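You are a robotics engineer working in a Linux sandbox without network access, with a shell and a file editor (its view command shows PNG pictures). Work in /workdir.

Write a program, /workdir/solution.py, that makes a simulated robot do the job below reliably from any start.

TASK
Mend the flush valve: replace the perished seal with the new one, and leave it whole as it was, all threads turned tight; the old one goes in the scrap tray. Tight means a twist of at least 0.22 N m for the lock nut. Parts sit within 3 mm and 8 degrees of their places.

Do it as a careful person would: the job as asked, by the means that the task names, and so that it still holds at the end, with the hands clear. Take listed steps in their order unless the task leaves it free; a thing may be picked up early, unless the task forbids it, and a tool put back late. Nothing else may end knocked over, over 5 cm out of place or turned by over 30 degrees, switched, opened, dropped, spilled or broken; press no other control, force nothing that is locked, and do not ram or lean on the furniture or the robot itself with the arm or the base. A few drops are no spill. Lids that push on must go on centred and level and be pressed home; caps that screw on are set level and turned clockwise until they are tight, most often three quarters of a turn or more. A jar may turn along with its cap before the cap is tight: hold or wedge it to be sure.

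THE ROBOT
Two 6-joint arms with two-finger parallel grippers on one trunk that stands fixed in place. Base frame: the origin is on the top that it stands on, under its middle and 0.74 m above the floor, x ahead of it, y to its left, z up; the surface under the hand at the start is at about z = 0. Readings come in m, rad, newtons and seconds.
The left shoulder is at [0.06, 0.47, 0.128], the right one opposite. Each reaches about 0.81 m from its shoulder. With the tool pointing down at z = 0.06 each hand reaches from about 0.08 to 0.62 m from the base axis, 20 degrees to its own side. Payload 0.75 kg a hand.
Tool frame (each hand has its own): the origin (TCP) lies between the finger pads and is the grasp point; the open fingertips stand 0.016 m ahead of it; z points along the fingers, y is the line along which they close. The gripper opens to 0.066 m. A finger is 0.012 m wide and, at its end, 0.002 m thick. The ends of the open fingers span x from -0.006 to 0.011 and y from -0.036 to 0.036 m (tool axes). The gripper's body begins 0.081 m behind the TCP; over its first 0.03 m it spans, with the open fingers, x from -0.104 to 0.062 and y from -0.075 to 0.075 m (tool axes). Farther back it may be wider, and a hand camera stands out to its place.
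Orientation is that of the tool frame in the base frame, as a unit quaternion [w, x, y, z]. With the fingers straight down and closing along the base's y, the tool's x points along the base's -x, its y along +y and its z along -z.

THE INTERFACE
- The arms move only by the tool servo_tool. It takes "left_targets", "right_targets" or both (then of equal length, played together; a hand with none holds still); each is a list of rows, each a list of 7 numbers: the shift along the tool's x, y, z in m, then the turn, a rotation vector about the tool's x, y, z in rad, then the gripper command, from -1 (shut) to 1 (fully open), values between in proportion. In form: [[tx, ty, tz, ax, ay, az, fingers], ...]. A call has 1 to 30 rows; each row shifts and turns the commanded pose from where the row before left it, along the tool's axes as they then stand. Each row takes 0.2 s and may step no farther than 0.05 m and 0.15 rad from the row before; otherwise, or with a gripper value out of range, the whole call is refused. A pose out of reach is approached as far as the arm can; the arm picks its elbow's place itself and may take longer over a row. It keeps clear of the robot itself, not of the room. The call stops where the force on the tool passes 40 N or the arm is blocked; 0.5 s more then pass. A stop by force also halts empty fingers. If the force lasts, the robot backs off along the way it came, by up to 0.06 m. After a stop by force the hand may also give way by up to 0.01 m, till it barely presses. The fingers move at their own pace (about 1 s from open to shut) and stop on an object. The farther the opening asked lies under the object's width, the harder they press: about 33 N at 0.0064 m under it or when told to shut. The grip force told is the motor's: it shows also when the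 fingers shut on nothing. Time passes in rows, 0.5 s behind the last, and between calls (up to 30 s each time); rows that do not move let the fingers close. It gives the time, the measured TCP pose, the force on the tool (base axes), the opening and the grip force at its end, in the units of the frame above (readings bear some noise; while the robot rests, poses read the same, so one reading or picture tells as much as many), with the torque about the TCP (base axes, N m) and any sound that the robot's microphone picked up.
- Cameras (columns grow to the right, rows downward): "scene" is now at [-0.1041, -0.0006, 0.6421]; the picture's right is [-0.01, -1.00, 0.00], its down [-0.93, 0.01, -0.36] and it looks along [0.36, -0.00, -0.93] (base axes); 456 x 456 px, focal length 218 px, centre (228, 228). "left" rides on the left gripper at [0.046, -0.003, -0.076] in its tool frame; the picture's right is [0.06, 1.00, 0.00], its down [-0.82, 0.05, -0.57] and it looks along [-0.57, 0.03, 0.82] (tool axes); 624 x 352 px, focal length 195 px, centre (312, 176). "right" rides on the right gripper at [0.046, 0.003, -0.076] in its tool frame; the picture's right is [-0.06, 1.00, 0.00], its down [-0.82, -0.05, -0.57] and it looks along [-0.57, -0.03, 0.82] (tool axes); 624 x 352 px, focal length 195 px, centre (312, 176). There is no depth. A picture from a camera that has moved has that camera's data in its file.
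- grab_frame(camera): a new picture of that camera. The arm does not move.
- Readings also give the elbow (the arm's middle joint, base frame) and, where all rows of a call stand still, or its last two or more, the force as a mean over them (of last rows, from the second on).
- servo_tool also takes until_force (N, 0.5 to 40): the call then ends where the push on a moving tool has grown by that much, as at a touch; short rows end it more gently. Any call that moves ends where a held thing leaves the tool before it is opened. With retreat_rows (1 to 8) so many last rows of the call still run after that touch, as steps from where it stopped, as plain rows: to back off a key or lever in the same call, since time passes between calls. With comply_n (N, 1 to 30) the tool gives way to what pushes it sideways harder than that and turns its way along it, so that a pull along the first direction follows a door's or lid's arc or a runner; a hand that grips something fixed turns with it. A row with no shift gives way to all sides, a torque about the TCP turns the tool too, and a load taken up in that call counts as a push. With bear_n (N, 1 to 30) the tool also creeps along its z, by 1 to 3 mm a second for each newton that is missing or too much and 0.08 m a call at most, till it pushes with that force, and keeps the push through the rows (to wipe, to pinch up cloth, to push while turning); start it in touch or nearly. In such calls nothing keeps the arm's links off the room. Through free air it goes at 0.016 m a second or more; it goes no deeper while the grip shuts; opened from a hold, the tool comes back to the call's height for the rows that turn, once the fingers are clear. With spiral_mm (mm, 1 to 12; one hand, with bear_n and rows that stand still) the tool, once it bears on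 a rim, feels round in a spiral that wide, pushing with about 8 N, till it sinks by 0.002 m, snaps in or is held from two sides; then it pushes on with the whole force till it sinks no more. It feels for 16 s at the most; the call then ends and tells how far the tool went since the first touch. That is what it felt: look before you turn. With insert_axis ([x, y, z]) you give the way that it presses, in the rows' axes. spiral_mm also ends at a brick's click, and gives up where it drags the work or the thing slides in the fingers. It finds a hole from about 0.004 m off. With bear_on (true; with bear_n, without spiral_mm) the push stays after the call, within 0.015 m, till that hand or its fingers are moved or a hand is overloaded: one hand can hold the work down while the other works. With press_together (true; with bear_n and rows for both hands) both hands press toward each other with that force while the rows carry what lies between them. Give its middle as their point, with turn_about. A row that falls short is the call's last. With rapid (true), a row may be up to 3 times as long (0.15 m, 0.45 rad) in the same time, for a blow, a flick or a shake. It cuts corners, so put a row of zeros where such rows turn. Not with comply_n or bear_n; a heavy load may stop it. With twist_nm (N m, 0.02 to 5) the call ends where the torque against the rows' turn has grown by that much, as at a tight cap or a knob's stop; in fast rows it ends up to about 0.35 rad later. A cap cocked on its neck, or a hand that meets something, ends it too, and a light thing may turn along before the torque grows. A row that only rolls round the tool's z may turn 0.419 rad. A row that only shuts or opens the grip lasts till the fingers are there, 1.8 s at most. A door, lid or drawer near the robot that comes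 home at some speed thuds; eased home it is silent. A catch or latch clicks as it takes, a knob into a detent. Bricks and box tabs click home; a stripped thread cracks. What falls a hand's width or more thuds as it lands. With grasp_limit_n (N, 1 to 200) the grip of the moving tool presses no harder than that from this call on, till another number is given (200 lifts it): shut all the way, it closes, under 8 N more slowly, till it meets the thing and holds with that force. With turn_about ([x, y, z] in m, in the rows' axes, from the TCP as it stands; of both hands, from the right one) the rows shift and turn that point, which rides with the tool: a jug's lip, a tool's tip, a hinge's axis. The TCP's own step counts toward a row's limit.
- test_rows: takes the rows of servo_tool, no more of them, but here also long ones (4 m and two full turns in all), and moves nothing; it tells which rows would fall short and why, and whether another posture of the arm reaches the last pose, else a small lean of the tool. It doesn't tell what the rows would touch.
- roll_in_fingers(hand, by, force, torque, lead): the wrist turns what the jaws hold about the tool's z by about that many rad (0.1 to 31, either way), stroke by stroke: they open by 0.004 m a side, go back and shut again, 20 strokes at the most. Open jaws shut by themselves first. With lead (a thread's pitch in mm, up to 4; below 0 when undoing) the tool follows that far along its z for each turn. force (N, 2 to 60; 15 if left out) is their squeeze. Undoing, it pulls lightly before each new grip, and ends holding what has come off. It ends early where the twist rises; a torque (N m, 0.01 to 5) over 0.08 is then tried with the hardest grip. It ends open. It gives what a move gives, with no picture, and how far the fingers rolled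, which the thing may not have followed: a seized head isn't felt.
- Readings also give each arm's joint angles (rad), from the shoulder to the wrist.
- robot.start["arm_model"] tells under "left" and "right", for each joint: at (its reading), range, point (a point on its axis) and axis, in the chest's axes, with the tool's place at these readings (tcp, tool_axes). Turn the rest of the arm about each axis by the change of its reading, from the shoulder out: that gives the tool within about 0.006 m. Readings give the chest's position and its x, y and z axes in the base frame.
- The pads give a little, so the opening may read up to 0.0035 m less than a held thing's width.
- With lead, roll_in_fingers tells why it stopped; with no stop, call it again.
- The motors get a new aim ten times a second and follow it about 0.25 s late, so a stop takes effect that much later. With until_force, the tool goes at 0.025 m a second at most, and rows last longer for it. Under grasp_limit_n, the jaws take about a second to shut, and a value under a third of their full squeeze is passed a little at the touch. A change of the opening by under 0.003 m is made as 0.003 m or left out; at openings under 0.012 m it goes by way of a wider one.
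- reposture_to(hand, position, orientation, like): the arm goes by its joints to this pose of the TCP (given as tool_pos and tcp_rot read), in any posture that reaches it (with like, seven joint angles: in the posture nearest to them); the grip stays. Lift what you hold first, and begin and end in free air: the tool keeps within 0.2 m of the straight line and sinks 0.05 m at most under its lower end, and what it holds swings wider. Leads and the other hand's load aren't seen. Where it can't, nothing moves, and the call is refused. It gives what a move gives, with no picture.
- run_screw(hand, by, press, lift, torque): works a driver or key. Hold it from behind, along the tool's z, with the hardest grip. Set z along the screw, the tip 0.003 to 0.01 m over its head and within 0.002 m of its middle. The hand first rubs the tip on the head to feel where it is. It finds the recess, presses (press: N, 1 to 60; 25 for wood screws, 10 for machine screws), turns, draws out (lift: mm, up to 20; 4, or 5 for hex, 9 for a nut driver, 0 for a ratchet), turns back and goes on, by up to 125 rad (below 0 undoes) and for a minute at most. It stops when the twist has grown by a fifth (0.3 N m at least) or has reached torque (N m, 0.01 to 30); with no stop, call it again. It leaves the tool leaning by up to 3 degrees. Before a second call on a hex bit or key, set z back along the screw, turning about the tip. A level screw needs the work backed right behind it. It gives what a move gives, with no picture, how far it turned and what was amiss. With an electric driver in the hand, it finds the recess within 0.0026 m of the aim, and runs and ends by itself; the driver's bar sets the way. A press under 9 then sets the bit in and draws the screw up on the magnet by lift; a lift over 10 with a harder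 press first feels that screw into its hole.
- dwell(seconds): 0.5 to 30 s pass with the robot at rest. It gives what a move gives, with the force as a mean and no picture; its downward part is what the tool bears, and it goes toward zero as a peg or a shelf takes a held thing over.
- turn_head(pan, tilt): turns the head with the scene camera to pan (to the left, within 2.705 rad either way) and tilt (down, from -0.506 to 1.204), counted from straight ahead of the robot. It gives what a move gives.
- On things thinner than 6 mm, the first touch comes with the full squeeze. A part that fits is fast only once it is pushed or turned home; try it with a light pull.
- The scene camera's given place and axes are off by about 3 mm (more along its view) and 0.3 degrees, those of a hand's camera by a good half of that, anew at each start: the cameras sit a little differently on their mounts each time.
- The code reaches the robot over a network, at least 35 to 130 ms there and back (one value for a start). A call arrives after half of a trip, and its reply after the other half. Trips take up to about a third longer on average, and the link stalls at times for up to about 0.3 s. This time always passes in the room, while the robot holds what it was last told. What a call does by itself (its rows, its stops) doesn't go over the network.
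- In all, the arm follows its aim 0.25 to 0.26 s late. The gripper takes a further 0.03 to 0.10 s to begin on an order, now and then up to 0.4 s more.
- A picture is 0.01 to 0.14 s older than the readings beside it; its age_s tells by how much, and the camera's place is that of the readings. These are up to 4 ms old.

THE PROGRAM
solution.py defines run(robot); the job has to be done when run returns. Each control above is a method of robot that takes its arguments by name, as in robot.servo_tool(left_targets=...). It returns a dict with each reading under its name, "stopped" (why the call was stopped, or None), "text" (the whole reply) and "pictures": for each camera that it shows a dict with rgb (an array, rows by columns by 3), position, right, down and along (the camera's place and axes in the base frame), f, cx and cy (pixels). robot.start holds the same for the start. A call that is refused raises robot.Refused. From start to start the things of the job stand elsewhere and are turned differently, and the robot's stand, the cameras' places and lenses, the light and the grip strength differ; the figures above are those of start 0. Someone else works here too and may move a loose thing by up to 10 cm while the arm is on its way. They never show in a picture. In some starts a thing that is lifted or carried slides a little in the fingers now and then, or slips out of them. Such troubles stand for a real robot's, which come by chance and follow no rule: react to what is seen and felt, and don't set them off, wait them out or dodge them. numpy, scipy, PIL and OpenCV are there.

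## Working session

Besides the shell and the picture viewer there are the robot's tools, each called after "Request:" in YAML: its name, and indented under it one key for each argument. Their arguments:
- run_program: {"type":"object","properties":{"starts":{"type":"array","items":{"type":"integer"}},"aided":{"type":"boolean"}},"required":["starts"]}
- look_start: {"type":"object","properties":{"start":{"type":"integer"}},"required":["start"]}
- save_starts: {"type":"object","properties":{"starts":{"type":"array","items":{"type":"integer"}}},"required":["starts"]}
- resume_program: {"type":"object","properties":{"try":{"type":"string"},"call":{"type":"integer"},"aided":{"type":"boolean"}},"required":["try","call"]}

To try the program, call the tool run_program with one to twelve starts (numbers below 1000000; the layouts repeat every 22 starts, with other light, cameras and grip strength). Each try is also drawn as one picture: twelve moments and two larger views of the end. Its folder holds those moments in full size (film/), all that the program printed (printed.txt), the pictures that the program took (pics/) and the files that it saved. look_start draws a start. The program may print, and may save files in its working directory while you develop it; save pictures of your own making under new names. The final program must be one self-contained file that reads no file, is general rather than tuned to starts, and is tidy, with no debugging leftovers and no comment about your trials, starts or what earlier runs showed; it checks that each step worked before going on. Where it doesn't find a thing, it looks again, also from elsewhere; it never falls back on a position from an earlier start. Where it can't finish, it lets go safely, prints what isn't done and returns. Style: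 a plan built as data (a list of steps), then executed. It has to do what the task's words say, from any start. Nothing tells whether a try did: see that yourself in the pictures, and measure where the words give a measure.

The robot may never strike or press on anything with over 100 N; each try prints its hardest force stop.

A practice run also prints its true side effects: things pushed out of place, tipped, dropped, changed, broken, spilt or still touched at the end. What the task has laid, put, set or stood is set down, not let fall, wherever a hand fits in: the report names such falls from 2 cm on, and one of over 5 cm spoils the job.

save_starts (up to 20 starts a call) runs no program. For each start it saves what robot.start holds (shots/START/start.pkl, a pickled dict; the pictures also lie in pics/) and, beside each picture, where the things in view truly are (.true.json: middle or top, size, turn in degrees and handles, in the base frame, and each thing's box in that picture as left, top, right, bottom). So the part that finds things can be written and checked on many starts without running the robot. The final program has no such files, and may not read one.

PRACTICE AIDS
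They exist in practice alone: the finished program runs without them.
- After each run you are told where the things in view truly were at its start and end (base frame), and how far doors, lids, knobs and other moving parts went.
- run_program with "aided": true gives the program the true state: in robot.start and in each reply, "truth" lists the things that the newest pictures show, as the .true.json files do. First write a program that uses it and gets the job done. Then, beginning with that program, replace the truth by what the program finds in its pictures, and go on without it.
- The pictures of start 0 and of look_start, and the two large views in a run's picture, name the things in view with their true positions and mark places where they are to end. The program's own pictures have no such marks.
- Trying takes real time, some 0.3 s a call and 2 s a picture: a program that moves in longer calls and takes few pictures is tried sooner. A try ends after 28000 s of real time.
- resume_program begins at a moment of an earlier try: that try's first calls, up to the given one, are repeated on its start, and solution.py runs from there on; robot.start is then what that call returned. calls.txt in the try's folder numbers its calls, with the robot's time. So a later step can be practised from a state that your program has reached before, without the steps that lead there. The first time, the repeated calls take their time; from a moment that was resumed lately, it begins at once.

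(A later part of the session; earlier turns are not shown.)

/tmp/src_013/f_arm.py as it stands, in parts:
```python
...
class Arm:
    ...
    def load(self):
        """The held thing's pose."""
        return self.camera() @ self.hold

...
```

```bash
cd /workdir; sed -n 312,345p src/h_job.py; ls dev; cat dev/build.py; cat dev/views.py; cat dev/dbg.py; cat dev/tsearch.py
```

```text
        return stopped

    def turns_lightly(self):
        self.turn_nut(-0.3)
        return abs(self.right.torque[2]) < WRIST_FRICTION + 0.08

    def break_free(self):
        """Short strokes, each from a fresh grip, till the nut turns lightly and the stand stays."""
        arm, bench, depth = self.right, self.bench, 0.0015
        for count in range(10):
            self.grip_nut(SWING - 0.3 * count, ahead=0.002)
            yaw = bench.pose('stand').yaw()
            arm.press(depth)
            light = self.turns_lightly() and self.turns_lightly()
            self.check(arm, 'stand')
            turned = wrap(bench.pose('stand').yaw() - yaw)
            if turned > 0.12:
                self.turn_nut(turned, pace=0.06)
                depth = min(depth + 0.004, 0.012)
            arm.relax()
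            if light and turned <= 0.12:
                return
        raise Trouble('the nut does not come loose')

    def comes_off(self):
        arm = self.right
        for _ in range(2):
            height = arm.tool().p[2]
            arm.press(-0.003)
            if arm.tool().p[2] < height + 0.0012 or arm.force[2] < -9.5:
                arm.relax()
                return False
        return True

arm2.py
build.py
col2.py
colstat.py
dbg.py
e1.py
e2.py
e3.py
e4.py
e5.py
e6.py
ef.py
fingers.npy
fingers.py
h.py
jd.py
kin.py
lenient.py
lib0.py
lib1.py
mock.py
mont.py
rec.py
tp.py
ts.py
tsearch.py
views.py
"""build.py [final] [last=N] [resume=RUN:STEP[:RECOVERY SNAPSHOT]] [out=FILE]"""
import sys, glob, pickle, base64
o = dict(a.split('=') if '=' in a else (a, 1) for a in sys.argv[1:])
s = ''.join(open(f).read() for f in sorted(glob.glob('/workdir/src/[a-y]*.py')))
if 'final' in o: s = ''.join(l for l in s.splitlines(True) if 'self.debug' not in l)
else:
    s += open('/workdir/src/z_dev.py').read()
    if 'last' in o: s += '\nLAST = %s\n' % o['last']
    if 'resume' in o:
        run, step, *key = o['resume'].split(':'); n, b = pickle.load(open('/workdir/runs/%s/rec.pkl' % run, 'rb'))['snaps'][int((key or [step])[0])]
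        s += '\nRESUME = (%s, %d, %r, %r)\n' % (step, n, base64.b64encode(b), bool(key)); print('resume at call', n)
    if 'extra' in o: s += open(o['extra']).read()
open(o.get('out', '/workdir/solution.py'), 'w').write(s)
exec(open('/workdir/dev/rec.py').read())
def thaw(o):
    if isinstance(o, tuple) and len(o) == 3 and isinstance(o[0], str) and o[0] == 'OBJ':
        x = object.__new__(globals()[o[1]]); x.__dict__.update({k: thaw(v) for k, v in o[2].items()}); return x
    if isinstance(o, dict): return {k: thaw(v) for k, v in o.items()}
    if isinstance(o, np.ndarray) and o.dtype == np.float16: return o.astype(np.float32)
    return o
def job_at(run, call, cache={}):
    if run not in cache: cache[run] = pickle.load(open('/workdir/runs/%s/rec.pkl' % run, 'rb'))['snaps']
    n, b = max((v for v in cache[run].values() if v[0] < call), key=lambda v: v[0])
    job = thaw(pickle.loads(zlib.decompress(b))); job.arms = job.right, job.left
    for a in job.arms: a.belief = job.bench.belief
    return job
def view_at(run, call, fr):
    job = job_at(run, call); p = picture(fr)
    if fr['cam'] == 'scene': return job, None, View(p, camera_pose(p))
    arm = getattr(job, fr['cam']); arm.held = None
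    log = view_at.logs.setdefault(run, None) or pickle.load(open('/workdir/runs/%s/rec.pkl' % run, 'rb'))['log']; view_at.logs[run] = log
    arm.read(next(r for n, k, r in log[call - 1::-1] if 'left_joint angles' in r))
    class R:
        def grab_frame(s, camera): return dict(pictures={camera: p})
    arm.robot = R()
    return job, arm, arm.look()
view_at.logs = {}
def true_pose(t): return upright(np.r_[t['centre'][:2], t['foot_top_z'][0]], t['yaw'] * DEG)
import sys; args=sys.argv[1:]; sys.argv=['x']
exec(open('/workdir/dev/views.py').read())
for a in args:
    run,c,name=a.split(':'); c=int(c); fr=frames(run)[c]; job,arm,v=view_at(run,c,fr); b=job.bench; t=fr['truth'].get(TN[name]); T=true_pose(t)
    b.forget(name); print(a,'true',T.p*1e3)
    r,_,z=SHAPES[name].drums[0]; h=balanced(v); u,w=v.pixels(T.carry(arc(r*.7,z)[0])).round().astype(int).T; print(h[w,u].T)
    for g in b.guesses(v,name)+[T]:
        f=Fit(v,b.stack(name),g,spread(0.008, 0.004, 0.015, 12 * DEG)); print('  ',g.p*1e3,'->',f.pose.p*1e3,'ov %.2f sh %.2f su %.1f'%(f.overall,f.sharpness,f.surprise),b.tinted(v,name,f.pose) if name in PARTS else '')
# search over all recorded scene frames and far hand frames
import sys; args=sys.argv[1:]; sys.argv=['x']
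exec(open('/workdir/dev/views.py').read())
from collections import Counter
C=Counter()
for d in sorted(glob.glob('/workdir/runs/'+args[0])):
    run=os.path.basename(d); F=frames(run); L=open(d+'/printed.txt').read()
    for c,fr in F.items():
        if fr['cam']!='scene' and '[%d -1s]   search'%c not in L or c<10: continue
        for k in PARTS:
            t=fr['truth'].get(TN[k])
            if not t or t['foot_top_z'][0]>0.03 or k=='old seal' and t['centre'][1]>.12: continue
            job,arm,v=view_at(run,c,fr); b=job.bench; T=true_pose(t); b.forget(k)
            if not v.shows(T.p[None]).all(): continue
            ok=b.search(v,k); e=norm(b.pose(k).p-T.p) if ok else None
            res='miss' if not ok else 'ok' if e<.018 else 'WRONG'; C[k,fr['cam']=='scene',res]+=1
            if res!='ok': print(run,c,fr['cam'],k,res,T.p*1e3,b.pose(k).p*1e3 if ok else '')
print(sorted(C.items()))
```

```bash
cd /workdir; cat dev/mock.py; ls; ls runs 2>/dev/null | tail -30
```

```text
"""A rough stand-in for the robot, for shaking out the program's logic."""
import sys, pickle, json, glob, subprocess, os
opts = dict(a.split('=') for a in sys.argv[2:])
out = '/tmp/mock_sol_%d.py' % os.getpid()
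subprocess.run(['python3', '/workdir/dev/build.py', 'out=' + out]); OFFLINE = True; JOINTLOG = 'joints' in opts
exec(compile(open(out).read(), out, 'exec'))
RGB = {'nut': (60, 58, 55), 'head': (72, 150, 80), 'float': (86, 138, 190), 'cage': (250, 249, 240), 'tube': (226, 217, 195), 'old seal': (86, 77, 63), 'new seal': (235, 105, 85), 'stand': (140, 142, 145)}
class Mock:
    class Refused(Exception): pass
    def __init__(s, n, slips=(), moves=()):
        s.rng = np.random.default_rng(n); st = pickle.load(open('/workdir/shots/%d/start.pkl' % n, 'rb')); s.st = st; s.t = 0
        T = {}
        for f in glob.glob('/workdir/shots/%d/pics/*.true.json' % n):
            for t in json.load(open(f))['things']: T[t['name']] = t
        c = lambda k: flat(T[k].get('centre', T[k].get('top')))
        s.V = c('lock nut'); s.P = {k: upright(s.V + PARTS[k].seat * UP) for k in PARTS}; s.P['stand'] = upright(s.V)
        s.P['new seal'] = upright(c('new seal') + PEG_SHOULDER * UP); s.peg = c('new seal'); s.P['tray'] = upright(c('scrap tray'), T['scrap tray']['yaw'] * DEG)
        s.thread = 0.0; s.A = {}; s.slips, s.moves, s.carries = dict(slips), dict(moves), 0; s.hard = 0; s.near = {}
        for h in ('left', 'right'):
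            ch = Chain(st, h); q = np.array(st[h + '_joint angles'])[JOINTS]; tool = ch.forward(q)[0]
            rd = Pose(st[h + '_tool_pos'], Rotation.from_quat(np.roll(st[h + '_tcp_rot'], -1)).as_matrix())
            s.A[h] = dict(ch=ch, q=q, aim=q.copy(), cmd=tool.nudged(np.r_[0, 0, .002, 0, .012, 0]), w=.066, held=None, off=s.rng.normal(0, [.008, .005, .005, .03, .012, .04]), mount=rd.inverse() @ camera_pose(st['pictures'][h]), F=np.zeros(3), T=np.zeros(3), ask=.066)
        s.start = dict(st, pictures={c: s.picture(c) for c in ('left', 'right', 'scene')})
    def tool(s, h, q=None): a = s.A[h]; return a['ch'].forward((a['q'] if q is None else q) + a['off'])[0]
    def support(s, k, p):
        """height at which part k with foot p comes to rest"""
        d = norm(flat(p - s.P['stand'].p)); gate = PARTS[k].gates[0]
        if d < 0.02 and p[2] > PARTS[k].seat - .01:
            if p[2] > gate - 0.0015 and d > {'nut': .0013, 'cage': .0008, 'float': .0008}.get(k, .0025): return gate
            return PARTS[k].seat + (s.thread if k == 'nut' else 0)
        if norm(flat(p - s.peg)) < .01: return PEG_SHOULDER
        return TRAY_FLOOR if norm(flat(p - s.P['tray'].p)) < .04 else 0.0
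    def drop(s, h, far=0):
        a = s.A[h]; k = a['held']; a['held'] = None; p = s.P[k].p
        if norm(flat(p - s.P['stand'].p)) < .004 and p[2] < ROD_TOP: p = flat(s.P['stand'].p) + p[2] * UP
        elif far: p = p + far * toward(s.rng.uniform(-1.5, 1.5))
        z = s.support(k, p)
        if p[2] - z > .012: print('MOCK: %s fell %.0f mm' % (k, (p[2] - z) * 1e3))
        s.P[k] = upright(flat(p) + z * UP, s.P[k].yaw())
    def step(s, h, row, twist):
        a = s.A[h]; ch = a['ch']; a['cmd'] = a['cmd'] @ Pose(row[:3], turn(row[3:6])); s.t += .2
        aim = ch.inverse(a['cmd'], a['aim']); a['aim'] = aim
        if (aim < ch.range[:, 0]).any() or (aim > ch.range[:, 1]).any(): raise RuntimeError('joint limit %s' % aim)
        aim = aim + s.rng.normal(0, .0013, 6); q = np.clip(a['q'], aim - DEAD_BAND, aim + DEAD_BAND); a['F'] = np.array([0, 0, -3.]); a['T'] = np.zeros(3); why = None
        k = a['held']
        if k:
            new = s.tool(h, q) @ a['grip']; old = s.P[k]; lo = s.support(k, flat(new.p) + old.p[2] * UP); hi = 9
            if k == 'nut' and norm(flat(old.p - s.P['stand'].p)) < .005 and old.p[2] < PARTS[k].seat + .0088:
                s.thread -= (q[5] - a['q'][5]) / 2 / np.pi * PITCH
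                if s.thread < 0:
                    back = -s.thread / PITCH * 2 * np.pi; s.thread = 0; q[5] -= back; a['T'][2] = 20 * back
                    if twist and a['T'][2] > twist: why = 'twist'
                s.thread = min(s.thread, .008); lo = PARTS[k].seat + s.thread
                if s.thread < .0078: hi = lo + .0003
                new = s.tool(h, q) @ a['grip']
            dz = np.clip(new.p[2], lo, hi) - new.p[2]
            if dz: q = ch.inverse(ch.forward(q)[0] + dz * UP, q); a['F'] = np.array([0, 0, dz * 2000 + 4 * np.sign(dz)]); s.hard = max(s.hard, abs(dz * 2000))
            s.P[k] = s.tool(h, q) @ a['grip']; a['path'] += norm(s.P[k].p - old.p)
        s.watch(h, q); a['q'] = q; ask = a['ask'] = .033 * (row[6] + 1); tool = s.tool(h)
        if k and ask > PARTS[k].width: s.drop(h)
        elif k and a['path'] > a['slip']: s.drop(h, .04); a['w'] = ask; return 'the held thing left the tool'
        elif not k and ask < a['w'] - .001:
            for k in PARTS:
                g = tool.inverse() @ s.P[k]; top = tool.inverse().carry(s.P[k].carry(PARTS[k].height * UP))
                if ask < PARTS[k].width < a['w'] and norm(top[:2]) < .008 and -.02 < top[2] < .0145:
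                    if abs(top[1]) > .003 or abs(top[0] - (.004 if 'seal' in k else 0)) > .003: print('MOCK: off-centre grasp', k, top * 1e3)
                    g.p[1] -= top[1] * .7; a.update(held=k, grip=g, path=0, slip=s.slips.get(k, [9])[0]); s.slips[k] = s.slips.get(k, [9])[1:] or [9]; break
        a['w'] = PARTS[a['held']].width - .002 if a['held'] else ask
        for k, (d, count) in list(s.moves.items()):
            if k not in (s.A['left']['held'], s.A['right']['held']) and (k not in PARTS or s.P[k].p[2] < .03) and not a['held'] and norm(tool.p - s.P[k].p) < d and s.t > count or k == 'tray' and norm(tool.p - s.P[k].p) < d:
                shift = np.array([.06, .05 if k in ('new seal', 'tray') else -.03, 0]); print('MOCK: moved', k); del s.moves[k]
                for j in [j for j in s.P if norm(flat(s.P[j].p - s.P[k].p)) < .01]: s.P[j] = s.P[j] + shift
                if k == 'new seal': s.peg = s.peg + shift
        return why
    def watch(s, h, q):
        a = s.A[h]; tool, _, pts = a['ch'].forward(q + a['off']); body = np.c_[tool.carry(HAND_BALLS[:, :3] * MM), HAND_BALLS[:, 3] * MM]
        balls = np.vstack([np.c_[np.linspace(pts[2], pts[4], 7), np.full(7, .036)], body])
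        posts = {'mast': [(0, 0, .025, 1)], 'table': [(0, 0, 9, 0)], 'things': [(*p.p[:2], r, p.p[2] + hi) for k, p in s.P.items() if k != a['held'] for r, _, hi in SHAPES[k].drums]}
        for k, v in posts.items():
            c = clearance(balls, v)
            if c < s.near.get(k, (9,))[0]: s.near[k] = (c, max(k for k in SNAPS if k < 100))
    def reply(s, why=None):
        r = dict(stopped=why, text=why or '', time_s=s.t, pictures={})
        for h, a in s.A.items():
            r.update({h + '_joint angles': np.insert(a['q'].round(3), 2, 0), h + '_contact_force': a['F'], h + '_ft_torque': a['T'], h + '_grip_width': a['w'], h + '_grip_force': 33 if a['held'] else 0})
        return r
    def servo_tool(s, left_targets=None, right_targets=None, twist_nm=None, until_force=None):
        h, rows = ('left', left_targets) if left_targets else ('right', right_targets); why = None
        assert 1 <= len(rows) <= 30
        for r in rows:
            if norm(r[:3]) > .05 or norm(r[3:6]) > (.419 if not any(r[:5]) else .15): raise s.Refused('row too long %s' % r)
        for r in rows:
            why = s.step(h, r, twist_nm)
            if not why and s.A[h]['F'][2] > (until_force or 40) + 4: why = 'force'
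            if why: a = s.A[h]; a['cmd'] = a['ch'].forward(a['q'])[0]; a['aim'] = a['q'].copy(); break
        s.t += .6
        return s.reply(why)
    def turn_head(s, pan, tilt): return s.reply()
    def grab_frame(s, camera):
        r = s.reply(); r['pictures'][camera] = s.picture(camera)
        r['truth'] = [dict(name=TN[k], centre=p.p, foot_top_z=[p.p[2]], yaw=p.yaw() / DEG, tilt=p.lean() / DEG) for k, p in s.P.items()]
        return r
    def picture(s, c):
        p = dict(s.st['pictures'][c]); cam = camera_pose(p) if c == 'scene' else s.tool(c) @ s.A[c]['mount']; H, W = p['rgb'].shape[:2]; K = 2
        im = np.full((H * K, W * K, 3), (200, 188, 180), np.uint8)
        def poly(P, col):
            P = (np.array(P) - cam.p) @ cam.R
            if (P[:, 2] < .01).any():
                a, b = P[P[:, 2] >= .01], P[P[:, 2] < .01]
                if not len(a): return
                P = np.vstack([a] + [a + (x - a) * ((a[:, 2:] - .01) / (a[:, 2:] - x[2])) for x in b[::max(1, len(b) // 6)]])
            uv = np.clip(((P[:, :2] / P[:, 2:] * p['f'] + [p['cx'], p['cy']]) * K - .5) * 16, -4e5, 4e5)
            cv2.fillConvexPoly(im, cv2.convexHull(uv.round().astype(np.int32)), tuple(float(x) for x in col), cv2.LINE_4, 4)
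        ring = lambda r, z: np.c_[(r - .00015) * np.cos(np.arange(48) / 48 * 2 * np.pi), (r - .00015) * np.sin(np.arange(48) / 48 * 2 * np.pi), np.full(48, z)]
        box = lambda x, y, z: np.array([(a * x, b * y, z) for a in (-1, 1) for b in (-1, 1)])
        poly(box(.4, .7, 0) + [s.V[0] - .03, -.05, 0], (148, 170, 142))
        for y in (-.47, .47): poly(ring(.11, .01) + [.06, y, 0], (50, 48, 46))
        poly(ring(.045, .02), (120, 120, 125)); poly(ring(.06, .01) + s.V + [.195, -.42, 0], (170, 195, 225)); poly(ring(.03, .005) + s.peg, (170, 120, 70))
        poly(s.P['tray'].carry(box(.065, .05, .0275)), (250, 225, 110)); poly(s.P['stand'].carry(box(.0601, .0744, .0132)), (85, 100, 125))
        for x, y, r, z in SHAPES['stand'].studs: poly(s.P['stand'].carry(ring(r, z) + [x, y, 0]), (240, 240, 240))
        items = []
        for k in RGB:
            for i, (r, lo, hi) in enumerate(SHAPES[k].drums):
                cuts = np.linspace(lo, hi, int((hi - lo) / .004) + 2) if hi - lo > .05 else (lo, hi)
                for a, b in zip(cuts[:-1], cuts[1:]): items.append((s.P[k].p[2] + b, k, r, a, b, b == hi and i == len(SHAPES[k].drums) - 1))
        for z, k, r, lo, hi, last in sorted(items):
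            P = s.P[k]; col = np.array(RGB[k]); poly(P.carry(np.vstack([ring(r, lo), ring(r, hi)])), col * .8)
            if last or r > .02: poly(P.carry(ring(r, hi)), col)
            if last: poly(P.carry(ring(*SHAPES[k].rims[0])), col * (.3 if k != 'stand' else 1.7))
        if c != 'scene':
            for f in np.split(both_fingers(FINGER_HULL, s.A[c]['w']) * MM, 2): poly(s.tool(c).carry(f), (28, 27, 25))
        im = cv2.resize(im, (W, H), interpolation=cv2.INTER_AREA).astype(np.float32) + s.rng.normal(0, 1.2, (H, W, 3))
        p['rgb'] = im.clip(0, 255).astype(np.uint8)
        if 'pics' in opts: cv2.imwrite('/tmp/mock/%04d_%s.png' % (REC.n if REC else 0, c), p['rgb'][..., ::-1])
        return p
_fm = Arm.find_mount
def fm(s):
    _fm(s); s.camera_seat = M.A[s.hand]['mount'].nudged(np.r_[M.rng.normal(0, .0003, 3), M.rng.normal(0, .002, 3)]); s.belief.reset((s.hand, 'mount'), spread(.0004, .0007, .002, .002))
Arm.find_mount = fm
for n in sys.argv[1].split(','):
    SNAPS.clear(); M = Mock(int(n), eval(opts.get('slips', '{}')), eval(opts.get('moves', '{}'))); run(M)
    print('RESULT', n, 'hard %.0f' % M.hard, 't %.0f' % M.t, *['%s %.0f@%d' % (k, c * 1e3, i) for k, (c, i) in M.near.items()], 'cage yaw %.0f' % (M.P['cage'].yaw() / DEG), *['%s %s' % (k, (p.p - M.P['tray' if k == 'old seal' else 'stand'].p - PARTS[k].seat * UP * (k != 'old seal')) * 1e3) for k, p in M.P.items() if k in PARTS and norm(p.p - M.P['stand'].p - PARTS[k].seat * UP) > .002])
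os.remove(out)
alltruth.txt
dev
pics
runs
shots
solution.py
src
start0
006_start0
007_start0
008_start0
009_start0
009_start10
009_start12
009_start3
010_start0
010_start12
010_start3
011_start0
011_start12
012_start0
012_start10
012_start12
012_start20
012_start3
012_start7
013_start11
013_start13
013_start14
013_start15
013_start16
013_start2
013_start20
013_start4
013_start5
013_start6
013_start8
013_start9
```

```bash
cd /workdir; grep -n "STEP\|While\|STOPPED\|RECOVER" runs/013_start20/printed.txt | cut -c1-220; awk '/STEP 9/,0' runs/013_start20/printed.txt | head -70 | cut -c1-200; cat dev/rec.py
```

```text
3:[0 0s] STEP 0 find the stand real 0 offsets [ 0.  0. 10.  0.  0.  0.]
7:[3 -1s] STEP 1 find the new seal real 29 offsets [ 0.  0. 10.  0.  0.  0.]
9:[4 -1s] STEP 2 find the tray real 49 offsets [ 0.  0. 10.  0.  0.  0.]
11:[5 -1s] STEP 3 unscrew the nut and take it off real 51 offsets [ 0.  0. 10.  0.  0.  0.]
87:[92 -1s] STEP 4 take off the head real 767 offsets [ -7.6  -1.2   5.9  27.5 -28.6  36.3]
107:[113 -1s] STEP 5 take off the float real 854 offsets [ -7.9  -2.9   5.   26.6 -29.   29.4]
127:[132 -1s] STEP 6 take off the cage real 935 offsets [ -7.   -2.9   8.3  25.4 -32.8  43.9]
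147:[153 -1s] STEP 7 take off the tube real 1034 offsets [ -6.9  -2.5   9.   25.1 -31.9  38.1]
166:[171 -1s] STEP 8 put the old seal in the scrap tray real 1119 offsets [ -6.6  -2.3  10.5  24.3 -32.6  35.5]
219:[220 277s] STEP 9 put on the new seal real 1328 offsets [ -1.6  -1.5   5.1  22.6 -31.5  48.2]
242:[242 304s] STOPPED stopped in row 8 (right hand): the force on the tool changed by as much as was asked; the commanded pose now lies on the row's line, as far along as the tool got
260:While trying to put on the new seal: the new seal does not go down the rod.
261:[258 328s] RECOVER new seal snapshot 100
284:[280 355s] STOPPED stopped in row 8 (right hand): the force on the tool changed by as much as was asked; the commanded pose now lies on the row's line, as far along as the tool got
302:While trying to put on the new seal: the new seal does not go down the rod.
303:[296 376s] RECOVER new seal snapshot 101
345:While trying to put on the new seal: the new seal does not go down the rod.
346:[334 422s] RECOVER new seal snapshot 102
387:While trying to put on the new seal: the new seal does not go down the rod.
388:[370 466s] RECOVER new seal snapshot 103
414:[392 492s] STOPPED stopped in row 5 (right hand): the force on the tool changed by as much as was asked; the commanded pose now lies on the row's line, as far along as the tool got
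432:While trying to put on the new seal: the new seal does not go down the rod.
433:[408 514s] RECOVER new seal snapshot 104
438:While trying to put on the new seal: the new seal sticks on the rod.
447:[420 528s] STOPPED stopped in row 14 (right hand): the force on the tool passed its limit at 40 N (the readings are from after the stop); the commanded pose is now the measured one
[220 277s] STEP 9 put on the new seal real 1328 offsets [ -1.6  -1.5   5.1  22.6 -31.5  48.2]
[222 285s]   move [117.8 124.3  75.5] miss [-12.1   0.1  -6.3] F [ -2.3 -12.2  -0.4] 
[223 -1s]   sight new seal True ov1.00 sh0.95 su1 n105 moved [ 2.2  1.7 -0.5] [113.6 130.5  24.3] y0 t0.0 T(110 129 24 y122 t0)
[224 287s]   move [119.8 126.1  75.5] miss [5.9 1.7 1.3] F [-2.9 -8.7  0.6] 
[225 -1s]   sight new seal True ov0.95 sh0.91 su4 n104 moved [0.3 0.2 0.5] [113.8 130.6  24.3] y-0 t0.0 T(110 129 24 y122 t0)
[226 288s]   move [120.  126.2  55.5] miss [-1.7  0.1 -2.2] F [1.  0.6 3.5] 
[227 -1s]   sight new seal True ov0.90 sh0.83 su2 n105 moved [-0.2 -0.3 -0.2] [113.7 130.5  24.3] y-1 t0.1 T(110 129 24 y122 t0)
[228 289s]   move [119.9 126.1  30.5] miss [ 2.  -1.  -0.5] F [0.4 1.4 2.1] 
[229 -1s]   sight new seal True ov0.82 sh0.74 su2 n101 moved [0.4 0.1 0.3] [113.8 130.5  24.3] y-1 t0.1 T(110 129 24 y122 t0)
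[230 290s]   move [120.  126.1  30.5] miss [-1.4 -0.5  0.2] F [ -2.6 -11.4   2. ] 
[231 290s]   settle 2 calls [ 1.6 -1.1 -0.8] -> [-0.8 -0.5 -0.1] lean [ 0.3 -0.2  1.3]
[232 291s]   take new seal w 0.0563 gf 27.4 F [ 0.3 -0.5  0.8] T [ 0. 12. -1.]
[233 293s]   move [119.2 125.7  60.3] miss [-0.6 -0.8 -7.2] F [ 1.1  2.3 -4.6] foot 47.1
[234 -1s]   load new seal ov1.00 sh0.95 su1 n88 grip [ 1.1 -0.2  9. ] [37.7  0.1] [112.9 128.6  47.2] y-1 t1.1 T(109 128 47 y123 t1)
[235 297s]   move [ 219.  -114.9  215.4] miss [ 0.7 -1.2  2. ] F [5.4 7.7 0.4] foot 211.5
[236 -1s]   load new seal ov1.00 sh1.00 su5 n89 grip [ 0.6 -0.2  9.3] [36.3  0.2] [ 213.2 -114.7  210.9] y22 t2.3 T(209 -117 211 y145 t1)
[236 -1s]   sight stand True ov0.96 sh0.65 su1 n103 moved [-0.3  0.2  0.1] [139.8 -98.1  -0.6] y0 t0.2 T(135 -100 0 y90 t0)
[237 298s]   move [145.3 -98.8 216.2] miss [-4.   0.4  2.7] F [5.2 6.9 1.2] foot 212.0
[238 300s]   move [145.3 -98.8 199.2] miss [1.4 0.7 1. ] F [0.4 1.3 1.1] foot 193.4
[239 -1s]   load new seal ov0.98 sh0.97 su1 n89 grip [ 0.9 -0.2  9.1] [37.4  0.1] [140.4 -96.9 193.8] y23 t2.0 T(136 -99 192 y146 t3)
[240 300s]   move [145.4 -99.  197.9] miss [0.2 0.6 0.4] F [4.2 6.6 1.9] foot 191.8
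[240 300s]   settle 1 calls [1.3 0.8 2.4] -> [0.2 0.6 0.4] lean [-3.  -1.1  0.5]
[241 302s]   move* [145.5 -99.  186.4] miss [-1.   0.2 -1.2] F [0.3 0.8 1.9] foot 178.7
[242 304s] STOPPED stopped in row 8 (right hand): the force on the tool changed by as much as was asked; the commanded pose now lies on the row's line, as far along as the tool got
[242 304s]   move* [145.6 -99.  149.6] miss [ 0.  -0.2 18.3] F [-2.  -2.2 -0.6] foot 161.6
[243 -1s]   load new seal ov0.53 sh0.48 su1 n87 grip [0.2 0.1 8.8] [51.5 -2.1] [140.  -97.6 161.3] y25 t24.4 T(134 -100 146 y143 t26)
[244 306s]   move* [144.9 -99.4 159.8] miss [1.3 0.  8.1] F [ 6.  -2.1 15.8] foot 161.4
[245 307s]   move* [145.4 -99.5 159.8] miss [1.  0.2 8.3] F [ 4.6 -1.5 16.3] foot 161.5
[246 308s]   move* [143.2 -98.9 159.8] miss [ 3.1 -0.7  7.7] F [ 5.1 -5.5 16.9] foot 160.9
[247 310s]   move* [ 143.  -100.6  159.7] miss [3.1 1.  7.4] F [ 5.5 -0.4 15.1] foot 160.7
[248 312s]   move* [143.1 -99.2 159.7] miss [ 3.  -0.6  8.2] F [ 6.  -3.1 17.2] foot 161.5
[249 313s]   move* [ 140.9 -100.   159.6] miss [5.4 0.  8.1] F [ 6.9 -0.9 16.7] foot 161.4
[250 315s]   move* [ 143.  -100.1  159.6] miss [3.1 0.1 7.7] F [ 5.6 -1.4 16.3] foot 161.0
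[251 316s]   move* [139.7 -98.8 159.5] miss [ 6.5 -1.4  7.9] F [ 7.7 -2.9 16.1] foot 161.2
[252 318s]   move* [ 140.  -101.9  159.5] miss [5.7 1.7 7.4] F [ 6.7 -0.4 14.9] foot 160.7
[253 320s]   move* [140.8 -99.4 159.5] miss [ 5.2 -1.1  7.9] F [ 7.1 -3.6 16.5] foot 161.1
[254 322s]   move* [ 137.3 -100.9  159.4] miss [8.3 0.5 8. ] F [ 8.4 -3.4 16.5] foot 161.2
[255 323s]   move* [ 139.7 -102.3  159.4] miss [6.4 1.7 8.4] F [ 6.5 -1.1 15.6] foot 161.6
[256 325s]   move* [ 137.4 -100.   159.3] miss [ 8.2 -0.8  8.2] F [ 7.6 -4.4 15.4] foot 161.5
[257 327s]   move* [ 136.1 -103.4  159.3] miss [9.6 2.  7.7] F [ 8.7 -1.1 13.9] foot 160.9
[258 328s]   move* [ 138.  -101.9  159.2] miss [7.1 0.3 8. ] F [ 7.6 -1.7 15. ] foot 161.3
While trying to put on the new seal: the new seal does not go down the rod.
[258 328s] RECOVER new seal snapshot 100
[260 331s]   move [ 144.2 -101.8  186.7] miss [ 0.2 -0.6 -2. ] F [ 0.   0.8 -4.4] foot 178.7
[261 -1s]   load new seal ov0.90 sh0.86 su2 n86 grip [ 1.4 -0.3  7.7] [51.3 -2.3] [138.9 -99.  180.1] y7 t24.0 T(134 -101 165 y129 t24)
[261 -1s]   sight stand True ov1.00 sh0.75 su1 n109 moved [-0.4 -0.5  0.2] [139.5 -98.4  -0.6] y0 t0.2 T(135 -100 0 y90 t0)
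[262 332s]   move [ 144.3 -101.5  213.9] miss [ 0.1 -1.   0.3] F [ 0.4  0.1 -4.2] foot 209.7
[263 -1s]   load new seal ov0.98 sh0.93 su3 n86 grip [ 0.5 -0.2  8.3] [50.7 -2.3] [139.2 -98.9 208.7] y8 t23.2 T(133 -101 194 y130 t24)
[264 334s]   move [ 219.6 -115.   212.9] miss [ 3.  -0.5  0.3] F [-6.  -5.3 -1.8] foot 209.7
[265 -1s]   load new seal ov0.98 sh0.95 su2 n86 grip [ 0.5 -0.2  8.3] [50.8 -2.4] [ 215.1 -114.1  209.7] y22 t0.8 T(210 -117 210 y146 t1)
[265 -1s]   sight stand True ov0.98 sh0.74 su1 n164 moved [0.3 0.3 0.1] [139.7 -98.3  -0.6] y0 t0.2 T(135 -100 0 y90 t0)
[266 336s]   move [146.5 -99.1 212.9] miss [-3.5 -1.5 -3.3] F [ 5.3  6.2 -1. ] foot 206.2
[267 337s]   move [146.5 -99.1 195.9] miss [1.  1.3 0.8] F [0.5 1.2 2.5] foot 193.3
[268 -1s]   load new seal ov0.99 sh0.97 su3 n86 grip [ 0.6 -0.2  8.3] [50.8 -2.4] [140.  -96.6 193.3] y23 t0.7 T(135 -99 194 y147 t1)
[269 338s]   move [146.5 -99.1 194.8] miss [ 0.4  0.8 -0.5] F [4.2 5.8 0.4] foot 191.0
[270 339s]   settle 2 calls [1.  1.3 1.9] -> [-0.3 -0.7  0.4] lean [-2.   6.1  5.5]
[271 340s]   move* [146.5 -99.1 183.3] miss [1.  1.7 1.3] F [1.2 0.5 2.9] foot 181.3
[272 342s]   move* [146.7 -99.2 149. ] miss [ 1.7  2.1 20.3] F [ 5.2 -1.6 22.9] foot 166.2
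[273 -1s]   load new seal ov0.93 sh0.89 su2 n86 grip [ 0.6 -0.2  8.3] [50.7 -2.3] [140.8 -95.7 166.3] y23 t2.0 T(136 -97 167 y147 t2)
[274 344s]   move* [146.7 -99.3 161.3] miss [1.3 2.8 8.3] F [2.9 1.5 9.1] foot 166.6
[275 345s]   move* [ 147.3 -100.8  161.2] miss [1.1 1.5 7.5] F [ 0.  -0.3 10.1] foot 165.8
[276 347s]   move* [ 145.  -100.1  161.1] miss [1.3 1.4 8.3] F [ 2.7 -1.8 10.8] foot 166.6
[277 348s]   move* [ 145.8 -102.1  161. ] miss [2.2 2.5 1.8] F [0.8 1.  3.7] foot 160.0
[278 351s]   move* [146.9 -99.6 127.2] miss [0.5 0.9 2.5] F [ 0.  -1.9  4.7] foot 127.0
[279 353s]   move* [147.  -99.6  94.2] miss [0.7 1.1 0.1] F [ 1.5 -1.   3.7] foot 91.5
[280 355s] STOPPED stopped in row 8 (right hand): the force on the tool changed by as much as was asked; the commanded pose now lies on the row's line, as far along as the tool got
[280 355s]   move* [147.1 -99.7  58.8] miss [ 0.5  0.7 20.9] F [0.8 0.3 0.8] foot 76.8
[281 -1s]   load new seal ov0.58 sh0.50 su2 n84 grip [ 0.6 -0.2  8.3] [50.7 -2.3] [140.  -97.5  76.8] y23 t4.6 T(135 -99 76 y146 t4)
[282 356s]   move* [147.1 -99.6  71.6] miss [-0.4  0.1  9. ] F [-1.4 -3.4 19.1] foot 77.8
[283 358s]   move* [148.5 -99.7  71.5] miss [-0.4  0.6  8.6] F [-1.  -0.7 18.3] foot 77.3
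# recorded runs: frames with camera data and truth
import pickle, glob, json, sys, os, time, zlib
for f in sorted(glob.glob('/workdir/src/[a-y]*.py')): exec(open(f).read())
np.set_printoptions(precision=2, suppress=True, linewidth=220)
TN = {'nut': 'lock nut', 'head': 'valve head', 'float': 'half-flush float', 'cage': 'valve cage', 'tube': 'lift tube', 'old seal': 'perished seal', 'new seal': 'new seal', 'stand': 'flush valve stand', 'tray': 'scrap tray'}
def frames(run):
    d = pickle.load(open('/workdir/runs/%s/rec.pkl' % run, 'rb'))
    files = [f for f in sorted(glob.glob('/workdir/runs/%s/pics/*.png' % run)) if not os.path.basename(f).startswith('000')]
    grabs = [(i + 1, kw['camera'], r) for i, (n, kw, r) in enumerate(d['log']) if n == 'grab_frame']
    out = {}
    for (call, cam, r), f in zip(grabs, files):
        assert cam in f, (call, cam, f)
        out[call] = dict(cam=cam, file=f, pic=r['pictures'][cam], truth={t['name']: t for t in r.get('truth') or [] if 'centre' in t}, reply=r)
    return out
def picture(fr): return dict(fr['pic'], rgb=cv2.imread(fr['file'])[..., ::-1].copy())
```

```bash
cd /workdir; cat > /tmp/t.py <<'E'
import pickle,glob,re,collections
C=collections.Counter(); ex={}
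for f in sorted(glob.glob('/workdir/runs/013*/rec.pkl')):
    for i,(n,kw,r) in enumerate(pickle.load(open(f,'rb'))['log']):
        if n=='servo_tool':
            for l in r['text'].split('\n'):
                if re.match(r'(time_s|left_|right_|chest|head)',l): continue
                k=re.sub(r'[-\d.]+','#',l)[:260]; C[k]+=1; ex.setdefault(k,(f.split('/')[-2],i+1,l[:400]))
for k,c in C.most_common(): print(c,ex[k])
E
python3 /tmp/t.py; sed -n '433,460p' runs/013_start20/printed.txt | cut -c1-200
```

```text
3937 ('013_start11', 4, "right joints allow a turn about the tool's z of: [1.92, -4.014]")
193 ('013_start11', 185, "left joints allow a turn about the tool's z of: [2.967, -2.967]")
19 ('013_start11', 222, "stopped in row 8 (right hand): the force on the tool changed by as much as was asked; the commanded pose now lies on the row's line, as far along as the tool got")
12 ('013_start11', 465, 'stopped in row 4 (right hand): the torque grew by the amount asked; the commanded pose is now the measured one')
3 ('013_start20', 420, 'stops so far: 1, the hardest at 40 N')
2 ('013_start6', 439, 'stopped in row 1 (right hand): the held thing left the tool; the commanded pose is now the measured one')
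1 ('013_start2', 228, "right hand out of reach, approached as far as the arm can: row 16 (row 16: the arm would meet the robot's body; short by 0.006 m and 0.052 rad)")
1 ('013_start20', 420, 'stopped in row 14 (right hand): the force on the tool passed its limit at 40 N (the readings are from after the stop); the commanded pose is now the measured one')
[408 514s] RECOVER new seal snapshot 104
[410 516s]   move [147.  -99.9  88.7] miss [ 0.7 -1.3 -3. ] F [-0.1  0.3 -5.1] foot 81.9
[411 -1s]   load new seal ov0.62 sh0.56 su1 n85 grip [ 0.5 -0.2  8.6] [55.9 -4.2] [140.2 -99.2  81.9] y20 t17.4 T(135 -102 75 y142 t15)
[411 -1s]   sight stand True ov0.99 sh0.70 su3 n138 moved [ 0.8 -1.2 -0.1] [140.4 -98.9  -0.6] y-0 t0.3 T(135 -101 0 y90 t0)
[412 518s]   move [ 147.4 -100.6  125.2] miss [-0.3 -0.5 -5.5] F [  1.2   4.4 -10.3] foot 116.0
While trying to put on the new seal: the new seal sticks on the rod.
[414 520s]   move [ 147.4 -100.5  140.3] miss [-0.2 -0.5  3.5] F [ 0.4  0.7 -4.8] foot 140.1
[415 -1s]   load new seal ov0.73 sh0.56 su1 n85 grip [ 1.8 -0.3  7. ] [55.4 -4. ] [140.3 -99.3 142. ] y20 t15.2 T(135 -102 133 y142 t15)
[415 -1s]   sight stand True ov0.95 sh0.76 su2 n292 moved [-0.1 -0.3 -0.4] [140.4 -99.2  -0.6] y-0 t0.3 T(135 -101 0 y90 t0)
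[416 523s]   move [ 146.5 -100.4  183.5] miss [-1.7 -0.2  1.1] F [ 0.  -1.3 -4.4] foot 182.8
[417 -1s]   load new seal ov1.00 sh0.98 su3 n84 grip [ 1.  -0.3  7.5] [55.3 -4.2] [138.1 -98.8 181.9] y20 t15.0 T(133 -102 173 y142 t15)
[417 -1s]   sight stand True ov1.00 sh0.77 su1 n298 moved [ 0.2  0.1 -0.1] [140.5 -99.   -0.6] y-0 t0.3 T(135 -101 0 y90 t0)
[418 524s]   move [ 146.5 -100.2  212.1] miss [ 1.1 -0.7  0.4] F [-0.1  0.6 -4.3] foot 209.7
[419 -1s]   load new seal ov0.96 sh0.91 su5 n85 grip [ 0.8 -0.3  7.8] [55.2 -4.1] [140.6 -99.1 209.3] y20 t14.3 T(136 -102 200 y142 t15)
[420 528s] STOPPED stopped in row 14 (right hand): the force on the tool passed its limit at 40 N (the readings are from after the stop); the commanded pose is now the measured one
[420 528s]   move [281.2 -22.8  23.5] miss [ 0.7 -0.6 55.4] F [-0.1  0.   0.5] foot 77.5
[422 535s]   move [ 299.8 -422.9  320. ] miss [-0.1 -6.   0.4] F [3.7 0.9 4.4] 
Not done: put on the new seal; put on the tube; put on the cage; put on the float; put on the head; screw the nut on tight.
[422 535s] END real 2205
```

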